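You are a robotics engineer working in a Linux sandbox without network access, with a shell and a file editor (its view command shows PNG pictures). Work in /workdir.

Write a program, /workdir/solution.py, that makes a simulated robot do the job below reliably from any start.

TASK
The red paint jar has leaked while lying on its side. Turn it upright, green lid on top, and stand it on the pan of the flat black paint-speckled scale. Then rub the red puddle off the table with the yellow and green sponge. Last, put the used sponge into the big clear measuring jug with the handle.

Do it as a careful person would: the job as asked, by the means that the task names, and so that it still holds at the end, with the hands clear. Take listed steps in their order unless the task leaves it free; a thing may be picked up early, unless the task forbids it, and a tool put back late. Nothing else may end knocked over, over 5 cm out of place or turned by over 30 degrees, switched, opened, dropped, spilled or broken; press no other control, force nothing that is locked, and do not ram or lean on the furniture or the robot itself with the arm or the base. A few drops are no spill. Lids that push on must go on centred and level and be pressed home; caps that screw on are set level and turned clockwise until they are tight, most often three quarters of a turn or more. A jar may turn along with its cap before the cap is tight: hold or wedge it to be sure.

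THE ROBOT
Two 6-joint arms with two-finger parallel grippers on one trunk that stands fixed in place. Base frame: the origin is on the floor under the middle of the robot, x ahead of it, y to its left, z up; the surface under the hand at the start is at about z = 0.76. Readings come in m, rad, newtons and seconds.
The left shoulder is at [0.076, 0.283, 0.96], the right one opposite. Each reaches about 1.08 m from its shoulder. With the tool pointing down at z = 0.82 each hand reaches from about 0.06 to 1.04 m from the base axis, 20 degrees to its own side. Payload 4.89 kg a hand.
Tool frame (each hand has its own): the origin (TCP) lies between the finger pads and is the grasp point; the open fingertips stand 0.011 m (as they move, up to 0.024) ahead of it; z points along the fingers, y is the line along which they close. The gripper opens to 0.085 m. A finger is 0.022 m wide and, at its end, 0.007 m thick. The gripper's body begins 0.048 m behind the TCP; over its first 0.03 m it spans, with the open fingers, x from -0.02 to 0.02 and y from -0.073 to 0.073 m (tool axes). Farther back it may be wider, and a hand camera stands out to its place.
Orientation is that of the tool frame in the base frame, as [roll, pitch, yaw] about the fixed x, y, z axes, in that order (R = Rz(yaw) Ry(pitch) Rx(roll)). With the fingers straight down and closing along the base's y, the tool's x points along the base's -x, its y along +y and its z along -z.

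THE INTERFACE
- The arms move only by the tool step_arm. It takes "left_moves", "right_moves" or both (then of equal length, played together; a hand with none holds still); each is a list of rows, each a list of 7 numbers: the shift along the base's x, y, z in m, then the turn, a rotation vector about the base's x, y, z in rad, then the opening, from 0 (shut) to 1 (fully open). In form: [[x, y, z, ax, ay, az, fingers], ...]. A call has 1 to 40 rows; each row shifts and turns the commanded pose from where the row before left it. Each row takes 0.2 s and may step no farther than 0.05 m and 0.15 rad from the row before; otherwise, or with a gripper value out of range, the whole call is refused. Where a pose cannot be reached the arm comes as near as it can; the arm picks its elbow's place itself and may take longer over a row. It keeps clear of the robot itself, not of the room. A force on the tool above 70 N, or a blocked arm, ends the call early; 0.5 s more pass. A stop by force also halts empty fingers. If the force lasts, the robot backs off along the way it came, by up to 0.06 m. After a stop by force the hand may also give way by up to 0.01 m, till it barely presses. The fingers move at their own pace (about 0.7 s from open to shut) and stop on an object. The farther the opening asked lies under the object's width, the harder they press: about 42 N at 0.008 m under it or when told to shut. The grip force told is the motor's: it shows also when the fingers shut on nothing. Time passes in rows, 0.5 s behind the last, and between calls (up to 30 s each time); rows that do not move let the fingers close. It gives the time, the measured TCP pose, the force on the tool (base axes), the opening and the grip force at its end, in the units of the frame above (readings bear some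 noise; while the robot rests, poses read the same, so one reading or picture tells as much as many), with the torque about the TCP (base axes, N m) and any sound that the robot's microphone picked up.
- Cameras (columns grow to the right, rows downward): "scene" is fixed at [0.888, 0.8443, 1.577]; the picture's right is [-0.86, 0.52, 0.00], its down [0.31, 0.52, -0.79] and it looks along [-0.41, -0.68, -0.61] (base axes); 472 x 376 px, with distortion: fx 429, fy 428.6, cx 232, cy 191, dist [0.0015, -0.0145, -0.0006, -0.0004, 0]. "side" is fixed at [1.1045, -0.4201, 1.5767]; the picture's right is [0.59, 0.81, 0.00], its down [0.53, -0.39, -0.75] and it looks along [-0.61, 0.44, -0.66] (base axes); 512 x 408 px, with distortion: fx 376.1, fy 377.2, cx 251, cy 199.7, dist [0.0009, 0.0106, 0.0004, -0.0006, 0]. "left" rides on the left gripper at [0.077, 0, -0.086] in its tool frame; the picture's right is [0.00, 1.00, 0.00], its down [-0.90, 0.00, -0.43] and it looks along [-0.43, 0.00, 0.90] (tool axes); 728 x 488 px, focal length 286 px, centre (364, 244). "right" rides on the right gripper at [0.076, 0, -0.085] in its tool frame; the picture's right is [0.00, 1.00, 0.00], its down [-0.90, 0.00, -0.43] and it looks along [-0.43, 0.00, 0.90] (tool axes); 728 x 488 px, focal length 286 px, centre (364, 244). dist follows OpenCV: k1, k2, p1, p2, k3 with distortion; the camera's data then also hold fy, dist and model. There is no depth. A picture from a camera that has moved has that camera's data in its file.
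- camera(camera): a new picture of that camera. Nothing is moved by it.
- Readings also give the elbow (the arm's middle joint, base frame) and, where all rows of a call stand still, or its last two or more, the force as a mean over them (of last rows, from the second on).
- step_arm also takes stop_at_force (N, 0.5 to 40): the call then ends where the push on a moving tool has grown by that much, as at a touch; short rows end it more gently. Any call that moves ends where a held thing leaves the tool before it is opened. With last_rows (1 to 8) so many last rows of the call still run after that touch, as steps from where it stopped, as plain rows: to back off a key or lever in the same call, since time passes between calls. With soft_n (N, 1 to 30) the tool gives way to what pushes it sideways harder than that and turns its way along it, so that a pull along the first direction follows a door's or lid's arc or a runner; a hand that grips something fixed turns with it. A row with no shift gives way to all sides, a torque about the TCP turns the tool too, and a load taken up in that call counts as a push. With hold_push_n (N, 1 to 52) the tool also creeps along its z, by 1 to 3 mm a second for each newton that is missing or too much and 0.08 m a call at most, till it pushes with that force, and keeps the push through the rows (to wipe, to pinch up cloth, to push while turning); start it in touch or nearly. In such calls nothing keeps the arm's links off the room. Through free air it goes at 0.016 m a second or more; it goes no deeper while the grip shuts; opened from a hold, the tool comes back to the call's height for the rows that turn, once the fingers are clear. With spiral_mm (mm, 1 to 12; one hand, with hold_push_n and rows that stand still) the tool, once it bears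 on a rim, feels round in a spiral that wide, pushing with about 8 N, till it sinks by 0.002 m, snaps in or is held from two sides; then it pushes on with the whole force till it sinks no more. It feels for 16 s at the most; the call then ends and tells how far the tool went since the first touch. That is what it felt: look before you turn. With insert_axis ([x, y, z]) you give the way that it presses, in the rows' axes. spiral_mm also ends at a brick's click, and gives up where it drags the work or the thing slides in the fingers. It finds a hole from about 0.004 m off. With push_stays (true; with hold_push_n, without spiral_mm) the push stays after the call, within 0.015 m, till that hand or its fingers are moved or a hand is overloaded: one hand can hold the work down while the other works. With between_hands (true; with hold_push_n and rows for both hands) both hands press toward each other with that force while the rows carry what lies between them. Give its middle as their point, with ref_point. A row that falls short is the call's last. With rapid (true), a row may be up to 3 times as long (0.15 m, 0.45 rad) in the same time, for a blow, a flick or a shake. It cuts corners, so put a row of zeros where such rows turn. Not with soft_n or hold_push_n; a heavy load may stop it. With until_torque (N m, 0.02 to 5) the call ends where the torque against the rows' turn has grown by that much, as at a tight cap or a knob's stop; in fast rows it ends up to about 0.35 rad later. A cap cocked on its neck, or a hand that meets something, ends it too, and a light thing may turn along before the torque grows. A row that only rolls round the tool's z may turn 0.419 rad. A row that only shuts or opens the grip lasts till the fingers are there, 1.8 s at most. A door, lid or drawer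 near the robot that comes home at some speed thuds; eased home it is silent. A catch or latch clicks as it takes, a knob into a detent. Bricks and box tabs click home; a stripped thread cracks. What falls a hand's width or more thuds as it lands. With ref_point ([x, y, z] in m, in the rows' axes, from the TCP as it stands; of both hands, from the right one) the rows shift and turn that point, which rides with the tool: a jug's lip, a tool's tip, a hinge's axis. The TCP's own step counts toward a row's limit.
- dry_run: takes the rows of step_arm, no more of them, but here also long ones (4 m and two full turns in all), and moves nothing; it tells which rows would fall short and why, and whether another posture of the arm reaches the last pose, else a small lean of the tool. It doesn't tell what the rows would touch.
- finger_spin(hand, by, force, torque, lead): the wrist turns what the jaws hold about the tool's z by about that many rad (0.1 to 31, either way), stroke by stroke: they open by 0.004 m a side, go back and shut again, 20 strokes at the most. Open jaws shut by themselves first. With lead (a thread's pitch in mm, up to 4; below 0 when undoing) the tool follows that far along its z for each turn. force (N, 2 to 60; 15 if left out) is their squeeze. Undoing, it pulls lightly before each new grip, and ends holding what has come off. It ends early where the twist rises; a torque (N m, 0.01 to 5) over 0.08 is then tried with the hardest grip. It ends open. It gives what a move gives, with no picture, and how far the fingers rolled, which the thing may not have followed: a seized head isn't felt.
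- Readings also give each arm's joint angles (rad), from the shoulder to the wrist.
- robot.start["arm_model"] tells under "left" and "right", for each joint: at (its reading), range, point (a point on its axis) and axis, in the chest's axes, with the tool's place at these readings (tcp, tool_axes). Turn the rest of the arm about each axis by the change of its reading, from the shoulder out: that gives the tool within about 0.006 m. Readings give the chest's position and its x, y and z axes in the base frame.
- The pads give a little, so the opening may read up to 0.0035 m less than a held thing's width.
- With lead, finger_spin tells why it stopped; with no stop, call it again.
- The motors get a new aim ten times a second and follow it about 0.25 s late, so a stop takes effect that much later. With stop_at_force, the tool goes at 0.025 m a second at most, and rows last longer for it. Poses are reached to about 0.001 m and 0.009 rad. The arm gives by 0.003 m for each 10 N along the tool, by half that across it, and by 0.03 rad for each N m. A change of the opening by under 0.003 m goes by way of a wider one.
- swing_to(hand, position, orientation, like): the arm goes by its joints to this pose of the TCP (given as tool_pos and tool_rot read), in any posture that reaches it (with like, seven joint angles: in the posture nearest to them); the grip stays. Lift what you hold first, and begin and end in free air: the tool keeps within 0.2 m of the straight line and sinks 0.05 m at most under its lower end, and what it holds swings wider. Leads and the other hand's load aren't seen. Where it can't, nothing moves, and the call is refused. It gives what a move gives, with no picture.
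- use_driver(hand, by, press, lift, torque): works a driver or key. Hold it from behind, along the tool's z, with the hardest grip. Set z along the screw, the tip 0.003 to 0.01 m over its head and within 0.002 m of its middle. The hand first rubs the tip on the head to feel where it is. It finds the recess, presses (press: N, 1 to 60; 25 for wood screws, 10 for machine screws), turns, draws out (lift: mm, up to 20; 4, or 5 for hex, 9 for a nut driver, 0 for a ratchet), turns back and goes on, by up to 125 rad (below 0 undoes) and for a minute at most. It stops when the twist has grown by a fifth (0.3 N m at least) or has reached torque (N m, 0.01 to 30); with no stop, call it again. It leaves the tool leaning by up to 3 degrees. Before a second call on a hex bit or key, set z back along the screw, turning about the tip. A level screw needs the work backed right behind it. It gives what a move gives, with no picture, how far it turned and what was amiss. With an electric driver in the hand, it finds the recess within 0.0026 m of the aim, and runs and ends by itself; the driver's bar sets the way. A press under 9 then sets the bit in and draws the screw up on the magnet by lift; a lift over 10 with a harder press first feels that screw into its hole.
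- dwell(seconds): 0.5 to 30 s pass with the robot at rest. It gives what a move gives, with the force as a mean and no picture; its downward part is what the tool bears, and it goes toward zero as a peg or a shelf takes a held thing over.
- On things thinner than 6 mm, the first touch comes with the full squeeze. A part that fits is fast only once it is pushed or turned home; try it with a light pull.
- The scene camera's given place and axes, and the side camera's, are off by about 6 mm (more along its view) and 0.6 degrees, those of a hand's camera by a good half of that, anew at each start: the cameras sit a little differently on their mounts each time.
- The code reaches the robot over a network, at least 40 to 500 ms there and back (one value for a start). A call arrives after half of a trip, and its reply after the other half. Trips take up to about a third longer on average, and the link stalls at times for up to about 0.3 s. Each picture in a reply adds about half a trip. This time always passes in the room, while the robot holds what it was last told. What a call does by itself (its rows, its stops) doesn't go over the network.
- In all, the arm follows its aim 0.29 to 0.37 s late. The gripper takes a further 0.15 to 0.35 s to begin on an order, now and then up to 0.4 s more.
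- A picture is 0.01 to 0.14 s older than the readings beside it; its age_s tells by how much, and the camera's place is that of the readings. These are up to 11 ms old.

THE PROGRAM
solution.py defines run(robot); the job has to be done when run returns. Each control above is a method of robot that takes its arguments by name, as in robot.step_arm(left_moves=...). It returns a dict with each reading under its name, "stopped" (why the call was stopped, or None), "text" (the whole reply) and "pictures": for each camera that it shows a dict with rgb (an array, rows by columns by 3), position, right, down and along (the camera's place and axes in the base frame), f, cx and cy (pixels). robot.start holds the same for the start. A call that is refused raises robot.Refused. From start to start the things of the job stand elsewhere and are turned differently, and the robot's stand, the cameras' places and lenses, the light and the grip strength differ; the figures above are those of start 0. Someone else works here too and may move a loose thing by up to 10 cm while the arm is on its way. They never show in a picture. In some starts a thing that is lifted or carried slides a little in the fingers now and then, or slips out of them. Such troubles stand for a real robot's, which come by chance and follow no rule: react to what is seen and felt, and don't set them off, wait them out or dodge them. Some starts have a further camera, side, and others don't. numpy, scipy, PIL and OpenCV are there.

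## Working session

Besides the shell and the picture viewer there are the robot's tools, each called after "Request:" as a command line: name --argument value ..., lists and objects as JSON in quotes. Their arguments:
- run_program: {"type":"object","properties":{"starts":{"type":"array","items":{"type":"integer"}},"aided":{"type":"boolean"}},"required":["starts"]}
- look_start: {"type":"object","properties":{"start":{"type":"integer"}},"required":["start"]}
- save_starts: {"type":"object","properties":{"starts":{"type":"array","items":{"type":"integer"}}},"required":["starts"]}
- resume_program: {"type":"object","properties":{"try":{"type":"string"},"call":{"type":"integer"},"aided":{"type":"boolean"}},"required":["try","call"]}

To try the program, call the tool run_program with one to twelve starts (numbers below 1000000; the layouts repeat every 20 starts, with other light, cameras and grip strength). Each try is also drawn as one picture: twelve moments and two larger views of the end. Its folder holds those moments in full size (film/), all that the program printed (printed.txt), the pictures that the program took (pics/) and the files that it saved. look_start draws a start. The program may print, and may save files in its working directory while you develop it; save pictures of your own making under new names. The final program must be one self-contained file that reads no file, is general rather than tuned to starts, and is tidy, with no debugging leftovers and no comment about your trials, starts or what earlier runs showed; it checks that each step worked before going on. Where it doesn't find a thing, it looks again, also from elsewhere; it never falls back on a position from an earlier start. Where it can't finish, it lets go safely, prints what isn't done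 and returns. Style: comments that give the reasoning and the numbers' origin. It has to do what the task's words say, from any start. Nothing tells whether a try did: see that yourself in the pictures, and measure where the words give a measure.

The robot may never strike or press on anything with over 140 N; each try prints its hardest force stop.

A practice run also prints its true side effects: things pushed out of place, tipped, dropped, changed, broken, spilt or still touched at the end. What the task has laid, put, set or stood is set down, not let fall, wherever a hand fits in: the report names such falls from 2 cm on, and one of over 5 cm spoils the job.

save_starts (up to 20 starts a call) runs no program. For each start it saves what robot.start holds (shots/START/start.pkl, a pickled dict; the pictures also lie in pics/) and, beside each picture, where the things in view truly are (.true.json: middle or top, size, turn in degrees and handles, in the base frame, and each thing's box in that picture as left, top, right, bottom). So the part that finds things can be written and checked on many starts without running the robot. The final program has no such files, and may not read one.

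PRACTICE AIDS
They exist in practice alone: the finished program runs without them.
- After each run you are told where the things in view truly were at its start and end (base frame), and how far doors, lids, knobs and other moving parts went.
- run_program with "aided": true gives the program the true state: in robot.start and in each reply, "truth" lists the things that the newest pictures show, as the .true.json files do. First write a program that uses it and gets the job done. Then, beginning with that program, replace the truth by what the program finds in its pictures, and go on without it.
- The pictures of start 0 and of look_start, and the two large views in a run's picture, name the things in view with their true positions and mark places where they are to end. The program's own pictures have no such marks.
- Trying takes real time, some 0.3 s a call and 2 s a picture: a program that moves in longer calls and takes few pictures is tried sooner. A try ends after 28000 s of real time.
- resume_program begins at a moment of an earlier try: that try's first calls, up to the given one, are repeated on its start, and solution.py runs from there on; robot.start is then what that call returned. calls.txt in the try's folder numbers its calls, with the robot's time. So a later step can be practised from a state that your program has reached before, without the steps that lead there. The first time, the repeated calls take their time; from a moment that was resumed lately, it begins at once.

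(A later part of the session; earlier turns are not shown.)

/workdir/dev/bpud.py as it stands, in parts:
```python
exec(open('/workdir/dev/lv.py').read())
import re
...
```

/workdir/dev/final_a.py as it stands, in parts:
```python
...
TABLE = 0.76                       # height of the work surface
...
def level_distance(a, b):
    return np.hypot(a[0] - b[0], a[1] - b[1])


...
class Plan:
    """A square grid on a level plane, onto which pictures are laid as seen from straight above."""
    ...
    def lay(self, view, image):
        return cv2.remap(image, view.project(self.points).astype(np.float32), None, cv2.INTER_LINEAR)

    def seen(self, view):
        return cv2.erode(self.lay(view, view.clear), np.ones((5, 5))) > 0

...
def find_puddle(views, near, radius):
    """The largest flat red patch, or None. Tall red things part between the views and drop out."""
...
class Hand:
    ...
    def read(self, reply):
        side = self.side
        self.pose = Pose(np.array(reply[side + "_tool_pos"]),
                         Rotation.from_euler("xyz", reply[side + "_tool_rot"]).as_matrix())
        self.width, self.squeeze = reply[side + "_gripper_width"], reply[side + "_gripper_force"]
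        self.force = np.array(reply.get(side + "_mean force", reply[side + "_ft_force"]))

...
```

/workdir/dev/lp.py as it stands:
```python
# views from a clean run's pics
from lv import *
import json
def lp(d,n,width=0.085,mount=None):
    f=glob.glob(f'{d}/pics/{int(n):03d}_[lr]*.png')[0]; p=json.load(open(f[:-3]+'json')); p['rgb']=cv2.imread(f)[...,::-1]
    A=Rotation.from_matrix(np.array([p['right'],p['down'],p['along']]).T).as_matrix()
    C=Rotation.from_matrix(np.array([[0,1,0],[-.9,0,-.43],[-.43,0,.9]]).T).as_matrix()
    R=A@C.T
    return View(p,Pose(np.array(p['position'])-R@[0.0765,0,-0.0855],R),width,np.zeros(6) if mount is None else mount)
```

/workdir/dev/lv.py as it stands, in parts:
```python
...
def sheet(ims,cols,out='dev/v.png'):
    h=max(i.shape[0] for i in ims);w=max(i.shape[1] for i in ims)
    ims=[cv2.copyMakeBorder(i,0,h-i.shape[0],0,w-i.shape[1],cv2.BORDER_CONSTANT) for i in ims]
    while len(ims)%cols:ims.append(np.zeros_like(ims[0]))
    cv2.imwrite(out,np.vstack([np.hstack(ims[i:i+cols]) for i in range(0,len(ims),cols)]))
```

Request:
run_program --starts '[7012,7113,7214,7315,7416,7517,7618,7719,7800,7901,8002,8103]'

```text
start 7012: the program ran to its end; ended at 403 s after 214 calls; force stops 0; side effects: none; picture: runs/029_start7012/film.png
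truly, at the start (base frame, m): red paint jar middle [0.863, -0.089, 0.796], turned 90.0 degrees; paint scale pan top [0.618, 0.1, 0.778], turned -90.0 degrees; sponge middle [0.615, -0.139, 0.776]; measuring jug middle [0.62, 0.342, 0.832], turned -24.0 degrees; paint scale middle [0.6, 0.1, 0.769], turned -90.0 degrees; paint scale tare button middle [0.514, 0.045, 0.779], slid to -0.0 (shut 0.0, open 0.002)
truly, at the end (base frame, m): red paint jar middle [0.617, 0.096, 0.841], turned 20.0 degrees; paint scale pan top [0.618, 0.1, 0.778], turned -90.0 degrees; sponge middle [0.611, 0.348, 0.811]; measuring jug middle [0.62, 0.342, 0.832], turned -24.0 degrees; narrow flat brush middle [0.746, 0.548, 0.865], turned -40.0 degrees; wide flat brush middle [0.755, 0.597, 0.865], turned -160.0 degrees; paint jar lid middle [0.617, 0.096, 0.896], turned 20.0 degrees; detail brush middle [0.794, 0.565, 0.865], turned 80.0 degrees
truly, parts that move: paint scale tare button slides from 0 (shut) to 2 (open) mm: -0 at the start, -0 to -0 on the way, -0 at the end; lemon tube lid turns from 0 (shut) to 150 (open) degrees: -0 at the start, -0 to -0 on the way, -0 at the end; ochre tube lid turns from 0 (shut) to 150 (open) degrees: -0 at the start, -0 to -0 on the way, -0 at the end; magenta tube lid turns from 0 (shut) to 150 (open) degrees: 0 at the start, 0 to 0 on the way, 0 at the end; clamp lamp key slides from 0 (shut) to 2 (open) mm: -0 at the start, -0 to -0 on the way, -0 at the end
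Done: the jar stands on the scale, the puddle is gone and the sponge is in the jug.

start 7113: the program ran to its end; ended at 345 s after 184 calls; force stops 0; side effects: none; picture: runs/029_start7113/film.png
truly, at the start (base frame, m): red paint jar middle [0.863, -0.039, 0.796], turned 90.0 degrees; paint scale pan top [0.618, 0.15, 0.778], turned -90.0 degrees; sponge middle [0.5, -0.038, 0.776]; measuring jug middle [0.572, 0.421, 0.832], turned 124.0 degrees; paint scale tare button middle [0.514, 0.095, 0.779], slid to -0.0 (shut 0.0, open 0.002); paint jar lid middle [0.807, -0.039, 0.796], turned 90.0 degrees
truly, at the end (base frame, m): red paint jar middle [0.619, 0.153, 0.841], turned 20.0 degrees; paint scale pan top [0.618, 0.15, 0.778], turned -90.0 degrees; sponge middle [0.581, 0.407, 0.811]; measuring jug middle [0.572, 0.421, 0.832], turned 124.0 degrees; paint jar lid middle [0.619, 0.153, 0.896], turned 20.0 degrees; narrow flat brush middle [0.746, 0.598, 0.865], turned -40.0 degrees; wide flat brush middle [0.755, 0.647, 0.865], turned -160.0 degrees; detail brush middle [0.794, 0.615, 0.865], turned 80.0 degrees
truly, parts that move: paint scale tare button slides from 0 (shut) to 2 (open) mm: -0 at the start, -0 to -0 on the way, -0 at the end; lemon tube lid turns from 0 (shut) to 150 (open) degrees: -0 at the start, -0 to -0 on the way, -0 at the end; ochre tube lid turns from 0 (shut) to 150 (open) degrees: -0 at the start, -0 to -0 on the way, -0 at the end; clamp lamp key slides from 0 (shut) to 2 (open) mm: -0 at the start, -0 to -0 on the way, -0 at the end
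Done: the jar stands on the scale, the puddle is gone and the sponge is in the jug.

start 7214: the program ran to its end; ended at 328 s after 202 calls; force stops 0; side effects: none; picture: runs/029_start7214/film.png
truly, at the start (base frame, m): red paint jar middle [0.863, -0.139, 0.796], turned 90.0 degrees; paint scale pan top [0.618, 0.05, 0.778], turned -90.0 degrees; sponge middle [0.609, -0.137, 0.776]; measuring jug middle [0.54, 0.324, 0.832], turned -3.0 degrees; paint scale middle [0.6, 0.05, 0.769], turned -90.0 degrees; paint scale tare button middle [0.514, -0.005, 0.779], slid to -0.0 (shut 0.0, open 0.002)
truly, at the end (base frame, m): red paint jar middle [0.621, 0.043, 0.841], turned 20.0 degrees; paint scale pan top [0.618, 0.05, 0.778], turned -90.0 degrees; sponge middle [0.518, 0.323, 0.811]; measuring jug middle [0.54, 0.324, 0.832], turned -3.0 degrees; narrow flat brush middle [0.746, 0.498, 0.865], turned -40.0 degrees; wide flat brush middle [0.755, 0.547, 0.865], turned -160.0 degrees; detail brush middle [0.794, 0.515, 0.865], turned 80.0 degrees; brush pot middle [0.765, 0.52, 0.807], turned 90.0 degrees
truly, parts that move: paint scale tare button slides from 0 (shut) to 2 (open) mm: -0 at the start, -0 to -0 on the way, -0 at the end; magenta tube lid turns from 0 (shut) to 150 (open) degrees: 0 at the start, 0 to 0 on the way, 0 at the end; ochre tube lid turns from 0 (shut) to 150 (open) degrees: -0 at the start, -0 to -0 on the way, -0 at the end; lemon tube lid turns from 0 (shut) to 150 (open) degrees: -0 at the start, -0 to -0 on the way, -0 at the end; clamp lamp key slides from 0 (shut) to 2 (open) mm: -0 at the start, -0 to -0 on the way, -0 at the end
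Done: the jar stands on the scale, the puddle is gone and the sponge is in the jug.

start 7315: the program ran to its end; ended at 426 s after 221 calls; force stops 0; side effects: none; picture: runs/029_start7315/film.png
truly, at the start (base frame, m): red paint jar middle [0.863, -0.089, 0.796], turned 90.0 degrees; paint scale pan top [0.618, 0.1, 0.778], turned -90.0 degrees; sponge middle [0.519, -0.142, 0.776]; measuring jug middle [0.542, 0.516, 0.832], turned 169.0 degrees; paint scale tare button middle [0.514, 0.045, 0.779], slid to -0.0 (shut 0.0, open 0.002); paint jar lid middle [0.807, -0.089, 0.796], turned 90.0 degrees
truly, at the end (base frame, m): red paint jar middle [0.621, 0.096, 0.841], turned 20.0 degrees; paint scale pan top [0.618, 0.1, 0.778], turned -90.0 degrees; sponge middle [0.557, 0.513, 0.811]; measuring jug middle [0.542, 0.516, 0.832], turned 169.0 degrees; narrow flat brush middle [0.746, 0.548, 0.865], turned -40.0 degrees; wide flat brush middle [0.755, 0.597, 0.865], turned -160.0 degrees; paint jar lid middle [0.621, 0.096, 0.896], turned 20.0 degrees; detail brush middle [0.794, 0.565, 0.865], turned 80.0 degrees
truly, parts that move: paint scale tare button slides from 0 (shut) to 2 (open) mm: -0 at the start, -0 to -0 on the way, -0 at the end; lemon tube lid turns from 0 (shut) to 150 (open) degrees: -0 at the start, -0 to -0 on the way, -0 at the end; ochre tube lid turns from 0 (shut) to 150 (open) degrees: -0 at the start, -0 to -0 on the way, -0 at the end; magenta tube lid turns from 0 (shut) to 150 (open) degrees: 0 at the start, 0 to 0 on the way, 0 at the end; pouring medium pump slides from 0 (shut) to 13 (open) mm: -0 at the start, -0 to -0 on the way, -0 at the end; clamp lamp key slides from 0 (shut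) to 2 (open) mm: -0 at the start, -0 to -0 on the way, -0 at the end
Done: the jar stands on the scale, the puddle is gone and the sponge is in the jug.

start 7416: the program ran to its end; ended at 333 s after 189 calls; force stops 0; side effects: none; picture: runs/029_start7416/film.png
truly, at the start (base frame, m): red paint jar middle [0.813, -0.088, 0.796], turned 90.0 degrees; paint scale pan top [0.568, 0.1, 0.778], turned -90.0 degrees; sponge middle [0.524, -0.08, 0.776]; measuring jug middle [0.436, 0.406, 0.832], turned 65.0 degrees; paint jar lid middle [0.757, -0.089, 0.796], turned 90.0 degrees; paint jar lid middle [0.759, -0.011, 0.796], turned 90.0 degrees
truly, at the end (base frame, m): red paint jar middle [0.568, 0.097, 0.841], turned 20.0 degrees; paint scale pan top [0.568, 0.1, 0.778], turned -90.0 degrees; sponge middle [0.434, 0.392, 0.811]; measuring jug middle [0.436, 0.406, 0.832], turned 65.0 degrees; narrow flat brush middle [0.696, 0.548, 0.865], turned -40.0 degrees; wide flat brush middle [0.705, 0.598, 0.865], turned -160.0 degrees; detail brush middle [0.744, 0.565, 0.865], turned 80.0 degrees; paint jar lid middle [0.568, 0.097, 0.896], turned 20.0 degrees; brush pot middle [0.715, 0.57, 0.807], turned 90.0 degrees
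truly, parts that move: lemon tube lid turns from 0 (shut) to 150 (open) degrees: -0 at the start, -0 to -0 on the way, -0 at the end; ochre tube lid turns from 0 (shut) to 150 (open) degrees: -0 at the start, -0 to -0 on the way, -0 at the end; paint scale tare button slides from 0 (shut) to 2 (open) mm: -0 at the start, -0 to -0 on the way, -0 at the end; magenta tube lid turns from 0 (shut) to 150 (open) degrees: 0 at the start, 0 to 0 on the way, 0 at the end; clamp lamp key slides from 0 (shut) to 2 (open) mm: -0 at the start, -0 to -0 on the way, -0 at the end
Done: the jar stands on the scale, the puddle is gone and the sponge is in the jug.

start 7517: the program ran to its end; ended at 335 s after 206 calls; force stops 0; side effects: none; picture: runs/029_start7517/film.png
truly, at the start (base frame, m): red paint jar middle [0.813, -0.088, 0.796], turned 90.0 degrees; paint scale pan top [0.568, 0.1, 0.778], turned -90.0 degrees; sponge middle [0.432, -0.327, 0.776]; measuring jug middle [0.462, 0.488, 0.832], turned 162.0 degrees; paint scale middle [0.55, 0.1, 0.769], turned -90.0 degrees; paint scale tare button middle [0.464, 0.045, 0.779], slid to -0.0 (shut 0.0, open 0.002); paint jar lid middle [0.76, 0.065, 0.796], turned 90.0 degrees
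truly, at the end (base frame, m): red paint jar middle [0.565, 0.101, 0.841], turned 20.0 degrees; paint scale pan top [0.568, 0.1, 0.778], turned -90.0 degrees; sponge middle [0.475, 0.483, 0.811]; measuring jug middle [0.462, 0.488, 0.832], turned 162.0 degrees; narrow flat brush middle [0.696, 0.548, 0.865], turned -40.0 degrees; wide flat brush middle [0.705, 0.598, 0.865], turned -160.0 degrees; detail brush middle [0.744, 0.565, 0.865], turned 80.0 degrees; paint jar lid middle [0.565, 0.101, 0.896], turned 20.0 degrees; brush pot middle [0.715, 0.57, 0.807], turned 90.0 degrees
truly, parts that move: paint scale tare button slides from 0 (shut) to 2 (open) mm: -0 at the start, -0 to -0 on the way, -0 at the end; lemon tube lid turns from 0 (shut) to 150 (open) degrees: -0 at the start, -0 to -0 on the way, -0 at the end; ochre tube lid turns from 0 (shut) to 150 (open) degrees: -0 at the start, -0 to -0 on the way, -0 at the end; magenta tube lid turns from 0 (shut) to 150 (open) degrees: 0 at the start, 0 to 0 on the way, 0 at the end; clamp lamp key slides from 0 (shut) to 2 (open) mm: -0 at the start, -0 to -0 on the way, -0 at the end
Done: the jar stands on the scale, the puddle is gone and the sponge is in the jug.

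start 7618: the program ran to its end; ended at 345 s after 193 calls; force stops 0; side effects: none; picture: runs/029_start7618/film.png
truly, at the start (base frame, m): red paint jar middle [0.813, -0.139, 0.796], turned 90.0 degrees; paint scale pan top [0.568, 0.05, 0.778], turned -90.0 degrees; sponge middle [0.422, -0.238, 0.776]; measuring jug middle [0.513, 0.486, 0.832], turned 136.0 degrees; paint scale tare button middle [0.464, -0.005, 0.779], slid to -0.0 (shut 0.0, open 0.002); paint scale middle [0.55, 0.05, 0.769], turned -90.0 degrees
truly, at the end (base frame, m): red paint jar middle [0.57, 0.05, 0.841], turned 20.0 degrees; paint scale pan top [0.568, 0.05, 0.778], turned -90.0 degrees; sponge middle [0.519, 0.475, 0.811]; measuring jug middle [0.513, 0.486, 0.832], turned 136.0 degrees; narrow flat brush middle [0.696, 0.498, 0.865], turned -40.0 degrees; wide flat brush middle [0.705, 0.547, 0.865], turned -160.0 degrees; detail brush middle [0.744, 0.515, 0.865], turned 80.0 degrees; brush pot middle [0.715, 0.52, 0.807], turned 90.0 degrees; paint jar lid middle [0.57, 0.05, 0.896], turned 20.0 degrees
truly, parts that move: paint scale tare button slides from 0 (shut) to 2 (open) mm: -0 at the start, -0 to -0 on the way, -0 at the end; magenta tube lid turns from 0 (shut) to 150 (open) degrees: 0 at the start, 0 to 0 on the way, 0 at the end; ochre tube lid turns from 0 (shut) to 150 (open) degrees: -0 at the start, -0 to -0 on the way, -0 at the end; lemon tube lid turns from 0 (shut) to 150 (open) degrees: -0 at the start, -0 to -0 on the way, -0 at the end; clamp lamp key slides from 0 (shut) to 2 (open) mm: -0 at the start, -0 to -0 on the way, -0 at the end
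Done: the jar stands on the scale, the puddle is gone and the sponge is in the jug.

start 7719: the program ran to its end; ended at 351 s after 249 calls; force stops 0; side effects: none; picture: runs/029_start7719/film.png
truly, at the start (base frame, m): red paint jar middle [0.863, -0.088, 0.796], turned 90.0 degrees; paint scale pan top [0.618, 0.1, 0.778], turned -90.0 degrees; sponge middle [0.47, -0.22, 0.776]; measuring jug middle [0.571, 0.32, 0.832], turned -45.0 degrees; paint scale middle [0.6, 0.1, 0.769], turned -90.0 degrees; paint scale tare button middle [0.514, 0.045, 0.779], slid to -0.0 (shut 0.0, open 0.002)
truly, at the end (base frame, m): red paint jar middle [0.615, 0.102, 0.841], turned 20.0 degrees; paint scale pan top [0.618, 0.1, 0.778], turned -90.0 degrees; sponge middle [0.56, 0.332, 0.811]; measuring jug middle [0.571, 0.32, 0.832], turned -45.0 degrees; narrow flat brush middle [0.746, 0.548, 0.865], turned -40.0 degrees; wide flat brush middle [0.755, 0.598, 0.865], turned -160.0 degrees; paint jar lid middle [0.615, 0.102, 0.896], turned 20.0 degrees; detail brush middle [0.794, 0.565, 0.865], turned 80.0 degrees
truly, parts that move: paint scale tare button slides from 0 (shut) to 2 (open) mm: -0 at the start, -0 to -0 on the way, -0 at the end; lemon tube lid turns from 0 (shut) to 150 (open) degrees: -0 at the start, -0 to -0 on the way, -0 at the end; ochre tube lid turns from 0 (shut) to 150 (open) degrees: -0 at the start, -0 to -0 on the way, -0 at the end; magenta tube lid turns from 0 (shut) to 150 (open) degrees: 0 at the start, 0 to 0 on the way, 0 at the end; clamp lamp key slides from 0 (shut) to 2 (open) mm: -0 at the start, -0 to -0 on the way, -0 at the end
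Done: the jar stands on the scale, the puddle is gone and the sponge is in the jug.

start 7800: the program ran to its end; ended at 323 s after 212 calls; force stops 0; side effects: none; picture: runs/029_start7800/film.png
truly, at the start (base frame, m): red paint jar middle [0.813, -0.088, 0.796], turned 90.0 degrees; paint scale pan top [0.568, 0.1, 0.778], turned -90.0 degrees; sponge middle [0.522, -0.084, 0.776]; measuring jug middle [0.524, 0.498, 0.832], turned -166.0 degrees; paint scale middle [0.55, 0.1, 0.769], turned -90.0 degrees
truly, at the end (base frame, m): red paint jar middle [0.567, 0.103, 0.841], turned 24.0 degrees; paint scale pan top [0.568, 0.1, 0.778], turned -90.0 degrees; sponge middle [0.535, 0.498, 0.811]; measuring jug middle [0.524, 0.498, 0.832], turned -166.0 degrees; narrow flat brush middle [0.696, 0.548, 0.865], turned -40.0 degrees; wide flat brush middle [0.705, 0.598, 0.865], turned -160.0 degrees; detail brush middle [0.744, 0.565, 0.865], turned 80.0 degrees; paint jar lid middle [0.567, 0.103, 0.896], turned 24.0 degrees; brush pot middle [0.715, 0.57, 0.807], turned 90.0 degrees
truly, parts that move: lemon tube lid turns from 0 (shut) to 150 (open) degrees: -0 at the start, -0 to -0 on the way, -0 at the end; ochre tube lid turns from 0 (shut) to 150 (open) degrees: -0 at the start, -0 to -0 on the way, -0 at the end; paint scale tare button slides from 0 (shut) to 2 (open) mm: -0 at the start, -0 to -0 on the way, -0 at the end; magenta tube lid turns from 0 (shut) to 150 (open) degrees: 0 at the start, 0 to 0 on the way, 0 at the end; clamp lamp key slides from 0 (shut) to 2 (open) mm: -0 at the start, -0 to -0 on the way, -0 at the end
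Done: the jar stands on the scale, the puddle is gone and the sponge is in the jug.

start 7901: the program ran to its end; ended at 401 s after 179 calls; force stops 0; side effects: none; picture: runs/029_start7901/film.png
truly, at the start (base frame, m): red paint jar middle [0.863, -0.089, 0.796], turned 90.0 degrees; paint scale pan top [0.618, 0.1, 0.778], turned -90.0 degrees; sponge middle [0.523, -0.152, 0.776]; measuring jug middle [0.615, 0.383, 0.832], turned -14.0 degrees; paint scale middle [0.6, 0.1, 0.769], turned -90.0 degrees; paint scale tare button middle [0.514, 0.045, 0.779], slid to -0.0 (shut 0.0, open 0.002)
truly, at the end (base frame, m): red paint jar middle [0.62, 0.1, 0.841], turned 20.0 degrees; paint scale pan top [0.618, 0.1, 0.778], turned -90.0 degrees; sponge middle [0.6, 0.385, 0.811]; measuring jug middle [0.615, 0.383, 0.832], turned -14.0 degrees; narrow flat brush middle [0.746, 0.548, 0.865], turned -40.0 degrees; wide flat brush middle [0.755, 0.597, 0.865], turned -160.0 degrees; paint jar lid middle [0.62, 0.1, 0.896], turned 20.0 degrees; detail brush middle [0.794, 0.565, 0.865], turned 80.0 degrees
truly, parts that move: paint scale tare button slides from 0 (shut) to 2 (open) mm: -0 at the start, -0 to -0 on the way, -0 at the end; lemon tube lid turns from 0 (shut) to 150 (open) degrees: -0 at the start, -0 to -0 on the way, -0 at the end; ochre tube lid turns from 0 (shut) to 150 (open) degrees: -0 at the start, -0 to -0 on the way, -0 at the end; magenta tube lid turns from 0 (shut) to 150 (open) degrees: 0 at the start, 0 to 0 on the way, 0 at the end; clamp lamp key slides from 0 (shut) to 2 (open) mm: -0 at the start, -0 to -0 on the way, -0 at the end
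Done: the jar stands on the scale, the puddle is gone and the sponge is in the jug.

start 8002: the program ran to its end; ended at 346 s after 195 calls; force stops 0; side effects: none; picture: runs/029_start8002/film.png
truly, at the start (base frame, m): red paint jar middle [0.863, -0.139, 0.796], turned 90.0 degrees; paint scale pan top [0.618, 0.05, 0.778], turned -90.0 degrees; sponge middle [0.498, -0.169, 0.776]; measuring jug middle [0.509, 0.233, 0.832], turned -172.0 degrees
truly, at the end (base frame, m): red paint jar middle [0.617, 0.044, 0.841], turned 20.0 degrees; paint scale pan top [0.618, 0.05, 0.778], turned -90.0 degrees; sponge middle [0.526, 0.235, 0.811]; measuring jug middle [0.509, 0.233, 0.832], turned -171.0 degrees; narrow flat brush middle [0.746, 0.498, 0.865], turned -40.0 degrees; wide flat brush middle [0.755, 0.547, 0.865], turned -160.0 degrees; detail brush middle [0.794, 0.515, 0.865], turned 80.0 degrees; brush pot middle [0.765, 0.52, 0.807], turned 90.0 degrees; paint jar lid middle [0.617, 0.044, 0.896], turned 20.0 degrees
truly, parts that move: paint scale tare button slides from 0 (shut) to 2 (open) mm: -0 at the start, -0 to -0 on the way, -0 at the end; magenta tube lid turns from 0 (shut) to 150 (open) degrees: 0 at the start, 0 to 0 on the way, 0 at the end; ochre tube lid turns from 0 (shut) to 150 (open) degrees: -0 at the start, -0 to -0 on the way, -0 at the end; lemon tube lid turns from 0 (shut) to 150 (open) degrees: -0 at the start, -0 to -0 on the way, -0 at the end; clamp lamp key slides from 0 (shut) to 2 (open) mm: -0 at the start, -0 to -0 on the way, -0 at the end
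Done: the jar stands on the scale, the puddle is gone and the sponge is in the jug.

start 8103: the program ran to its end; ended at 338 s after 175 calls; force stops 0; side effects: none; picture: runs/029_start8103/film.png
truly, at the start (base frame, m): red paint jar middle [0.913, -0.089, 0.796], turned 90.0 degrees; paint scale pan top [0.668, 0.1, 0.778], turned -90.0 degrees; sponge middle [0.543, -0.079, 0.776]; measuring jug middle [0.55, 0.405, 0.832], turned -174.0 degrees; paint scale tare button middle [0.564, 0.045, 0.779], slid to -0.0 (shut 0.0, open 0.002); paint scale middle [0.65, 0.1, 0.769], turned -90.0 degrees
truly, at the end (base frame, m): red paint jar middle [0.665, 0.1, 0.841], turned 20.0 degrees; paint scale pan top [0.668, 0.1, 0.778], turned -90.0 degrees; sponge middle [0.562, 0.406, 0.811]; measuring jug middle [0.55, 0.405, 0.832], turned -174.0 degrees; narrow flat brush middle [0.796, 0.548, 0.865], turned -40.0 degrees; paint jar lid middle [0.665, 0.1, 0.896], turned 20.0 degrees; wide flat brush middle [0.805, 0.597, 0.865], turned -160.0 degrees
truly, parts that move: paint scale tare button slides from 0 (shut) to 2 (open) mm: -0 at the start, -0 to -0 on the way, -0 at the end; lemon tube lid turns from 0 (shut) to 150 (open) degrees: -0 at the start, -0 to -0 on the way, -0 at the end; ochre tube lid turns from 0 (shut) to 150 (open) degrees: -0 at the start, -0 to -0 on the way, -0 at the end; magenta tube lid turns from 0 (shut) to 150 (open) degrees: 0 at the start, 0 to 0 on the way, 0 at the end; clamp lamp key slides from 0 (shut) to 2 (open) mm: -0 at the start, -0 to -0 on the way, -0 at the end
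Done: the jar stands on the scale, the puddle is gone and the sponge is in the jug.
```

```bash
cd /workdir; cmp solution.py dev/final_a.py && echo same; ls runs/029_start7012 runs/029_start7012/film | tr '\n' ' '; cat > dev/chk.py <<'E'
# chk.py RUN : the puddle's place from above, before and after
import sys; sys.path.insert(0,'/workdir/dev')
exec(open('/workdir/dev/lp.py').read())
ims=[]
for d in sorted(glob.glob(f'runs/{sys.argv[1]}_start*')):
    ns=sorted(int(os.path.basename(f)[:3]) for f in glob.glob(d+'/pics/*_right.png'))
    vs=[lp(d,n) for n in ns[:9]]; p=find_puddle(vs[1:],np.array([.62,-.27,TABLE]),.15)
    pl=Plan(p.place,TABLE,.12,.0012)
    def best(ns):
        c=[lp(d,n) for n in ns]; c=[v for v in c if pl.seen(v).mean()>.8] or [max(c,key=lambda v:pl.seen(v).mean())]
        return min(c,key=lambda v:pl.lay(v,np.uint8(v.white)).mean()+.3*level_distance(v.place,p.place))
    pair=[pl.lay(v,v.rgb)[...,::-1].transpose(1,0,2).copy() for v in (best(ns[:9]),best([n for n in ns if n>ns[-1]-45]))]
    im=np.hstack(pair); cv2.putText(im,d.split('start')[1],(3,18),0,.6,(255,0,255),2); ims.append(cv2.copyMakeBorder(im,0,6,0,10,0,value=(255,120,0)))
sheet(ims,4)
E
python dev/chk.py 029
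```

```text
same
runs/029_start7012: calls.txt film film.png pics printed.txt solution.py  runs/029_start7012/film: 00_0s.png 01_16s.png 02_45s.png 03_66s.png 04_94s.png 05_119s.png 06_148s.png 07_184s.png 08_221s.png 09_269s.png 10_344s.png 11_403s.png 
```

View /workdir/dev/v.png

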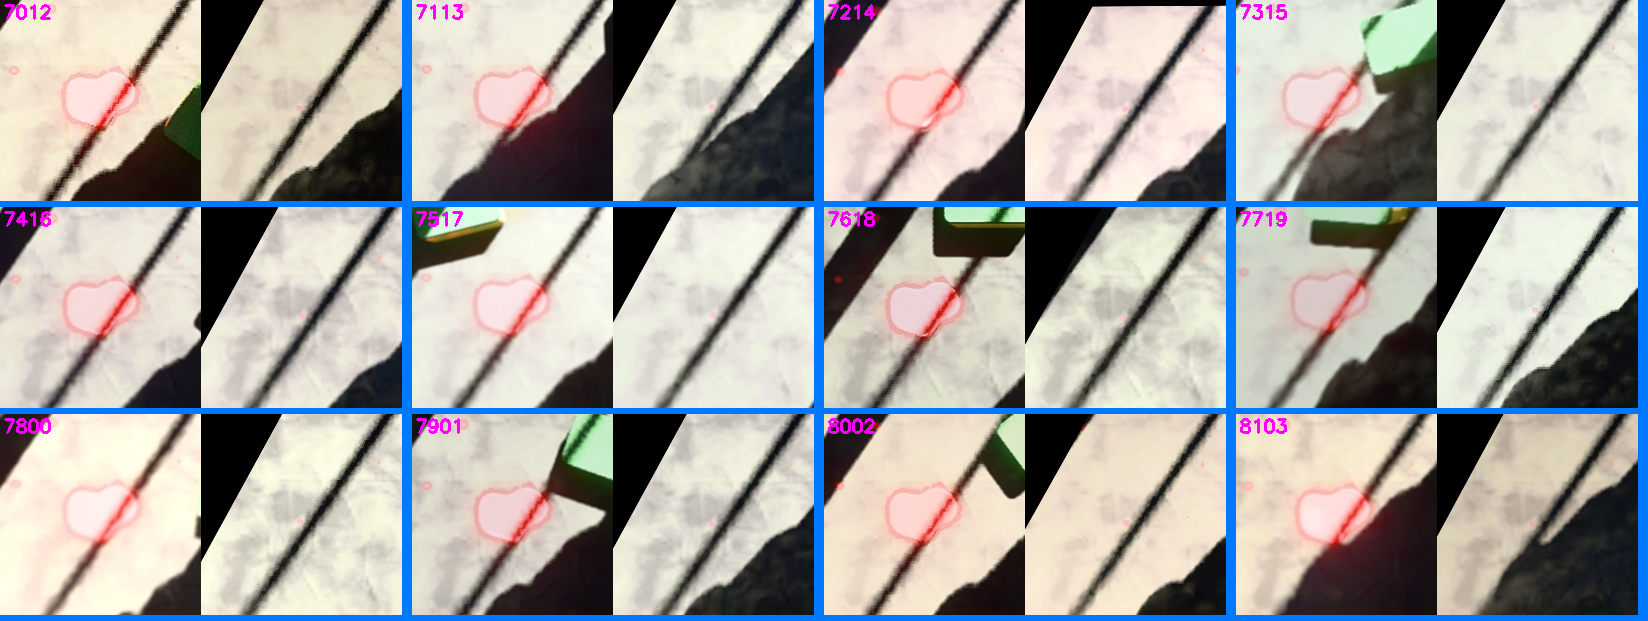

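```bash
cd /workdir; cat > dev/ends.py <<'E'
# ends.py RUN : last view of the jar and of the jug
import sys; sys.path.insert(0,'/workdir/dev')
exec(open('/workdir/dev/lp.py').read())
ims=[]
for d in sorted(glob.glob(f'runs/{sys.argv[1]}_start*')):
    g=lambda s:cv2.imread(sorted(glob.glob(d+f'/pics/*_{s}.png'))[-1])
    a=g('right')[20:330,130:560];b=g('left')[0:310,220:510]
    im=np.uint8(255*(np.hstack([a,b])/255)**.7);im=cv2.resize(im,None,fx=.55,fy=.55,interpolation=cv2.INTER_AREA)
    cv2.putText(im,d.split('start')[1],(3,18),0,.6,(255,0,255),2); ims.append(cv2.copyMakeBorder(im,0,6,0,10,0,value=(255,120,0)))
sheet(ims,4)
E
python dev/ends.py 029
```

```text
(no output)
```

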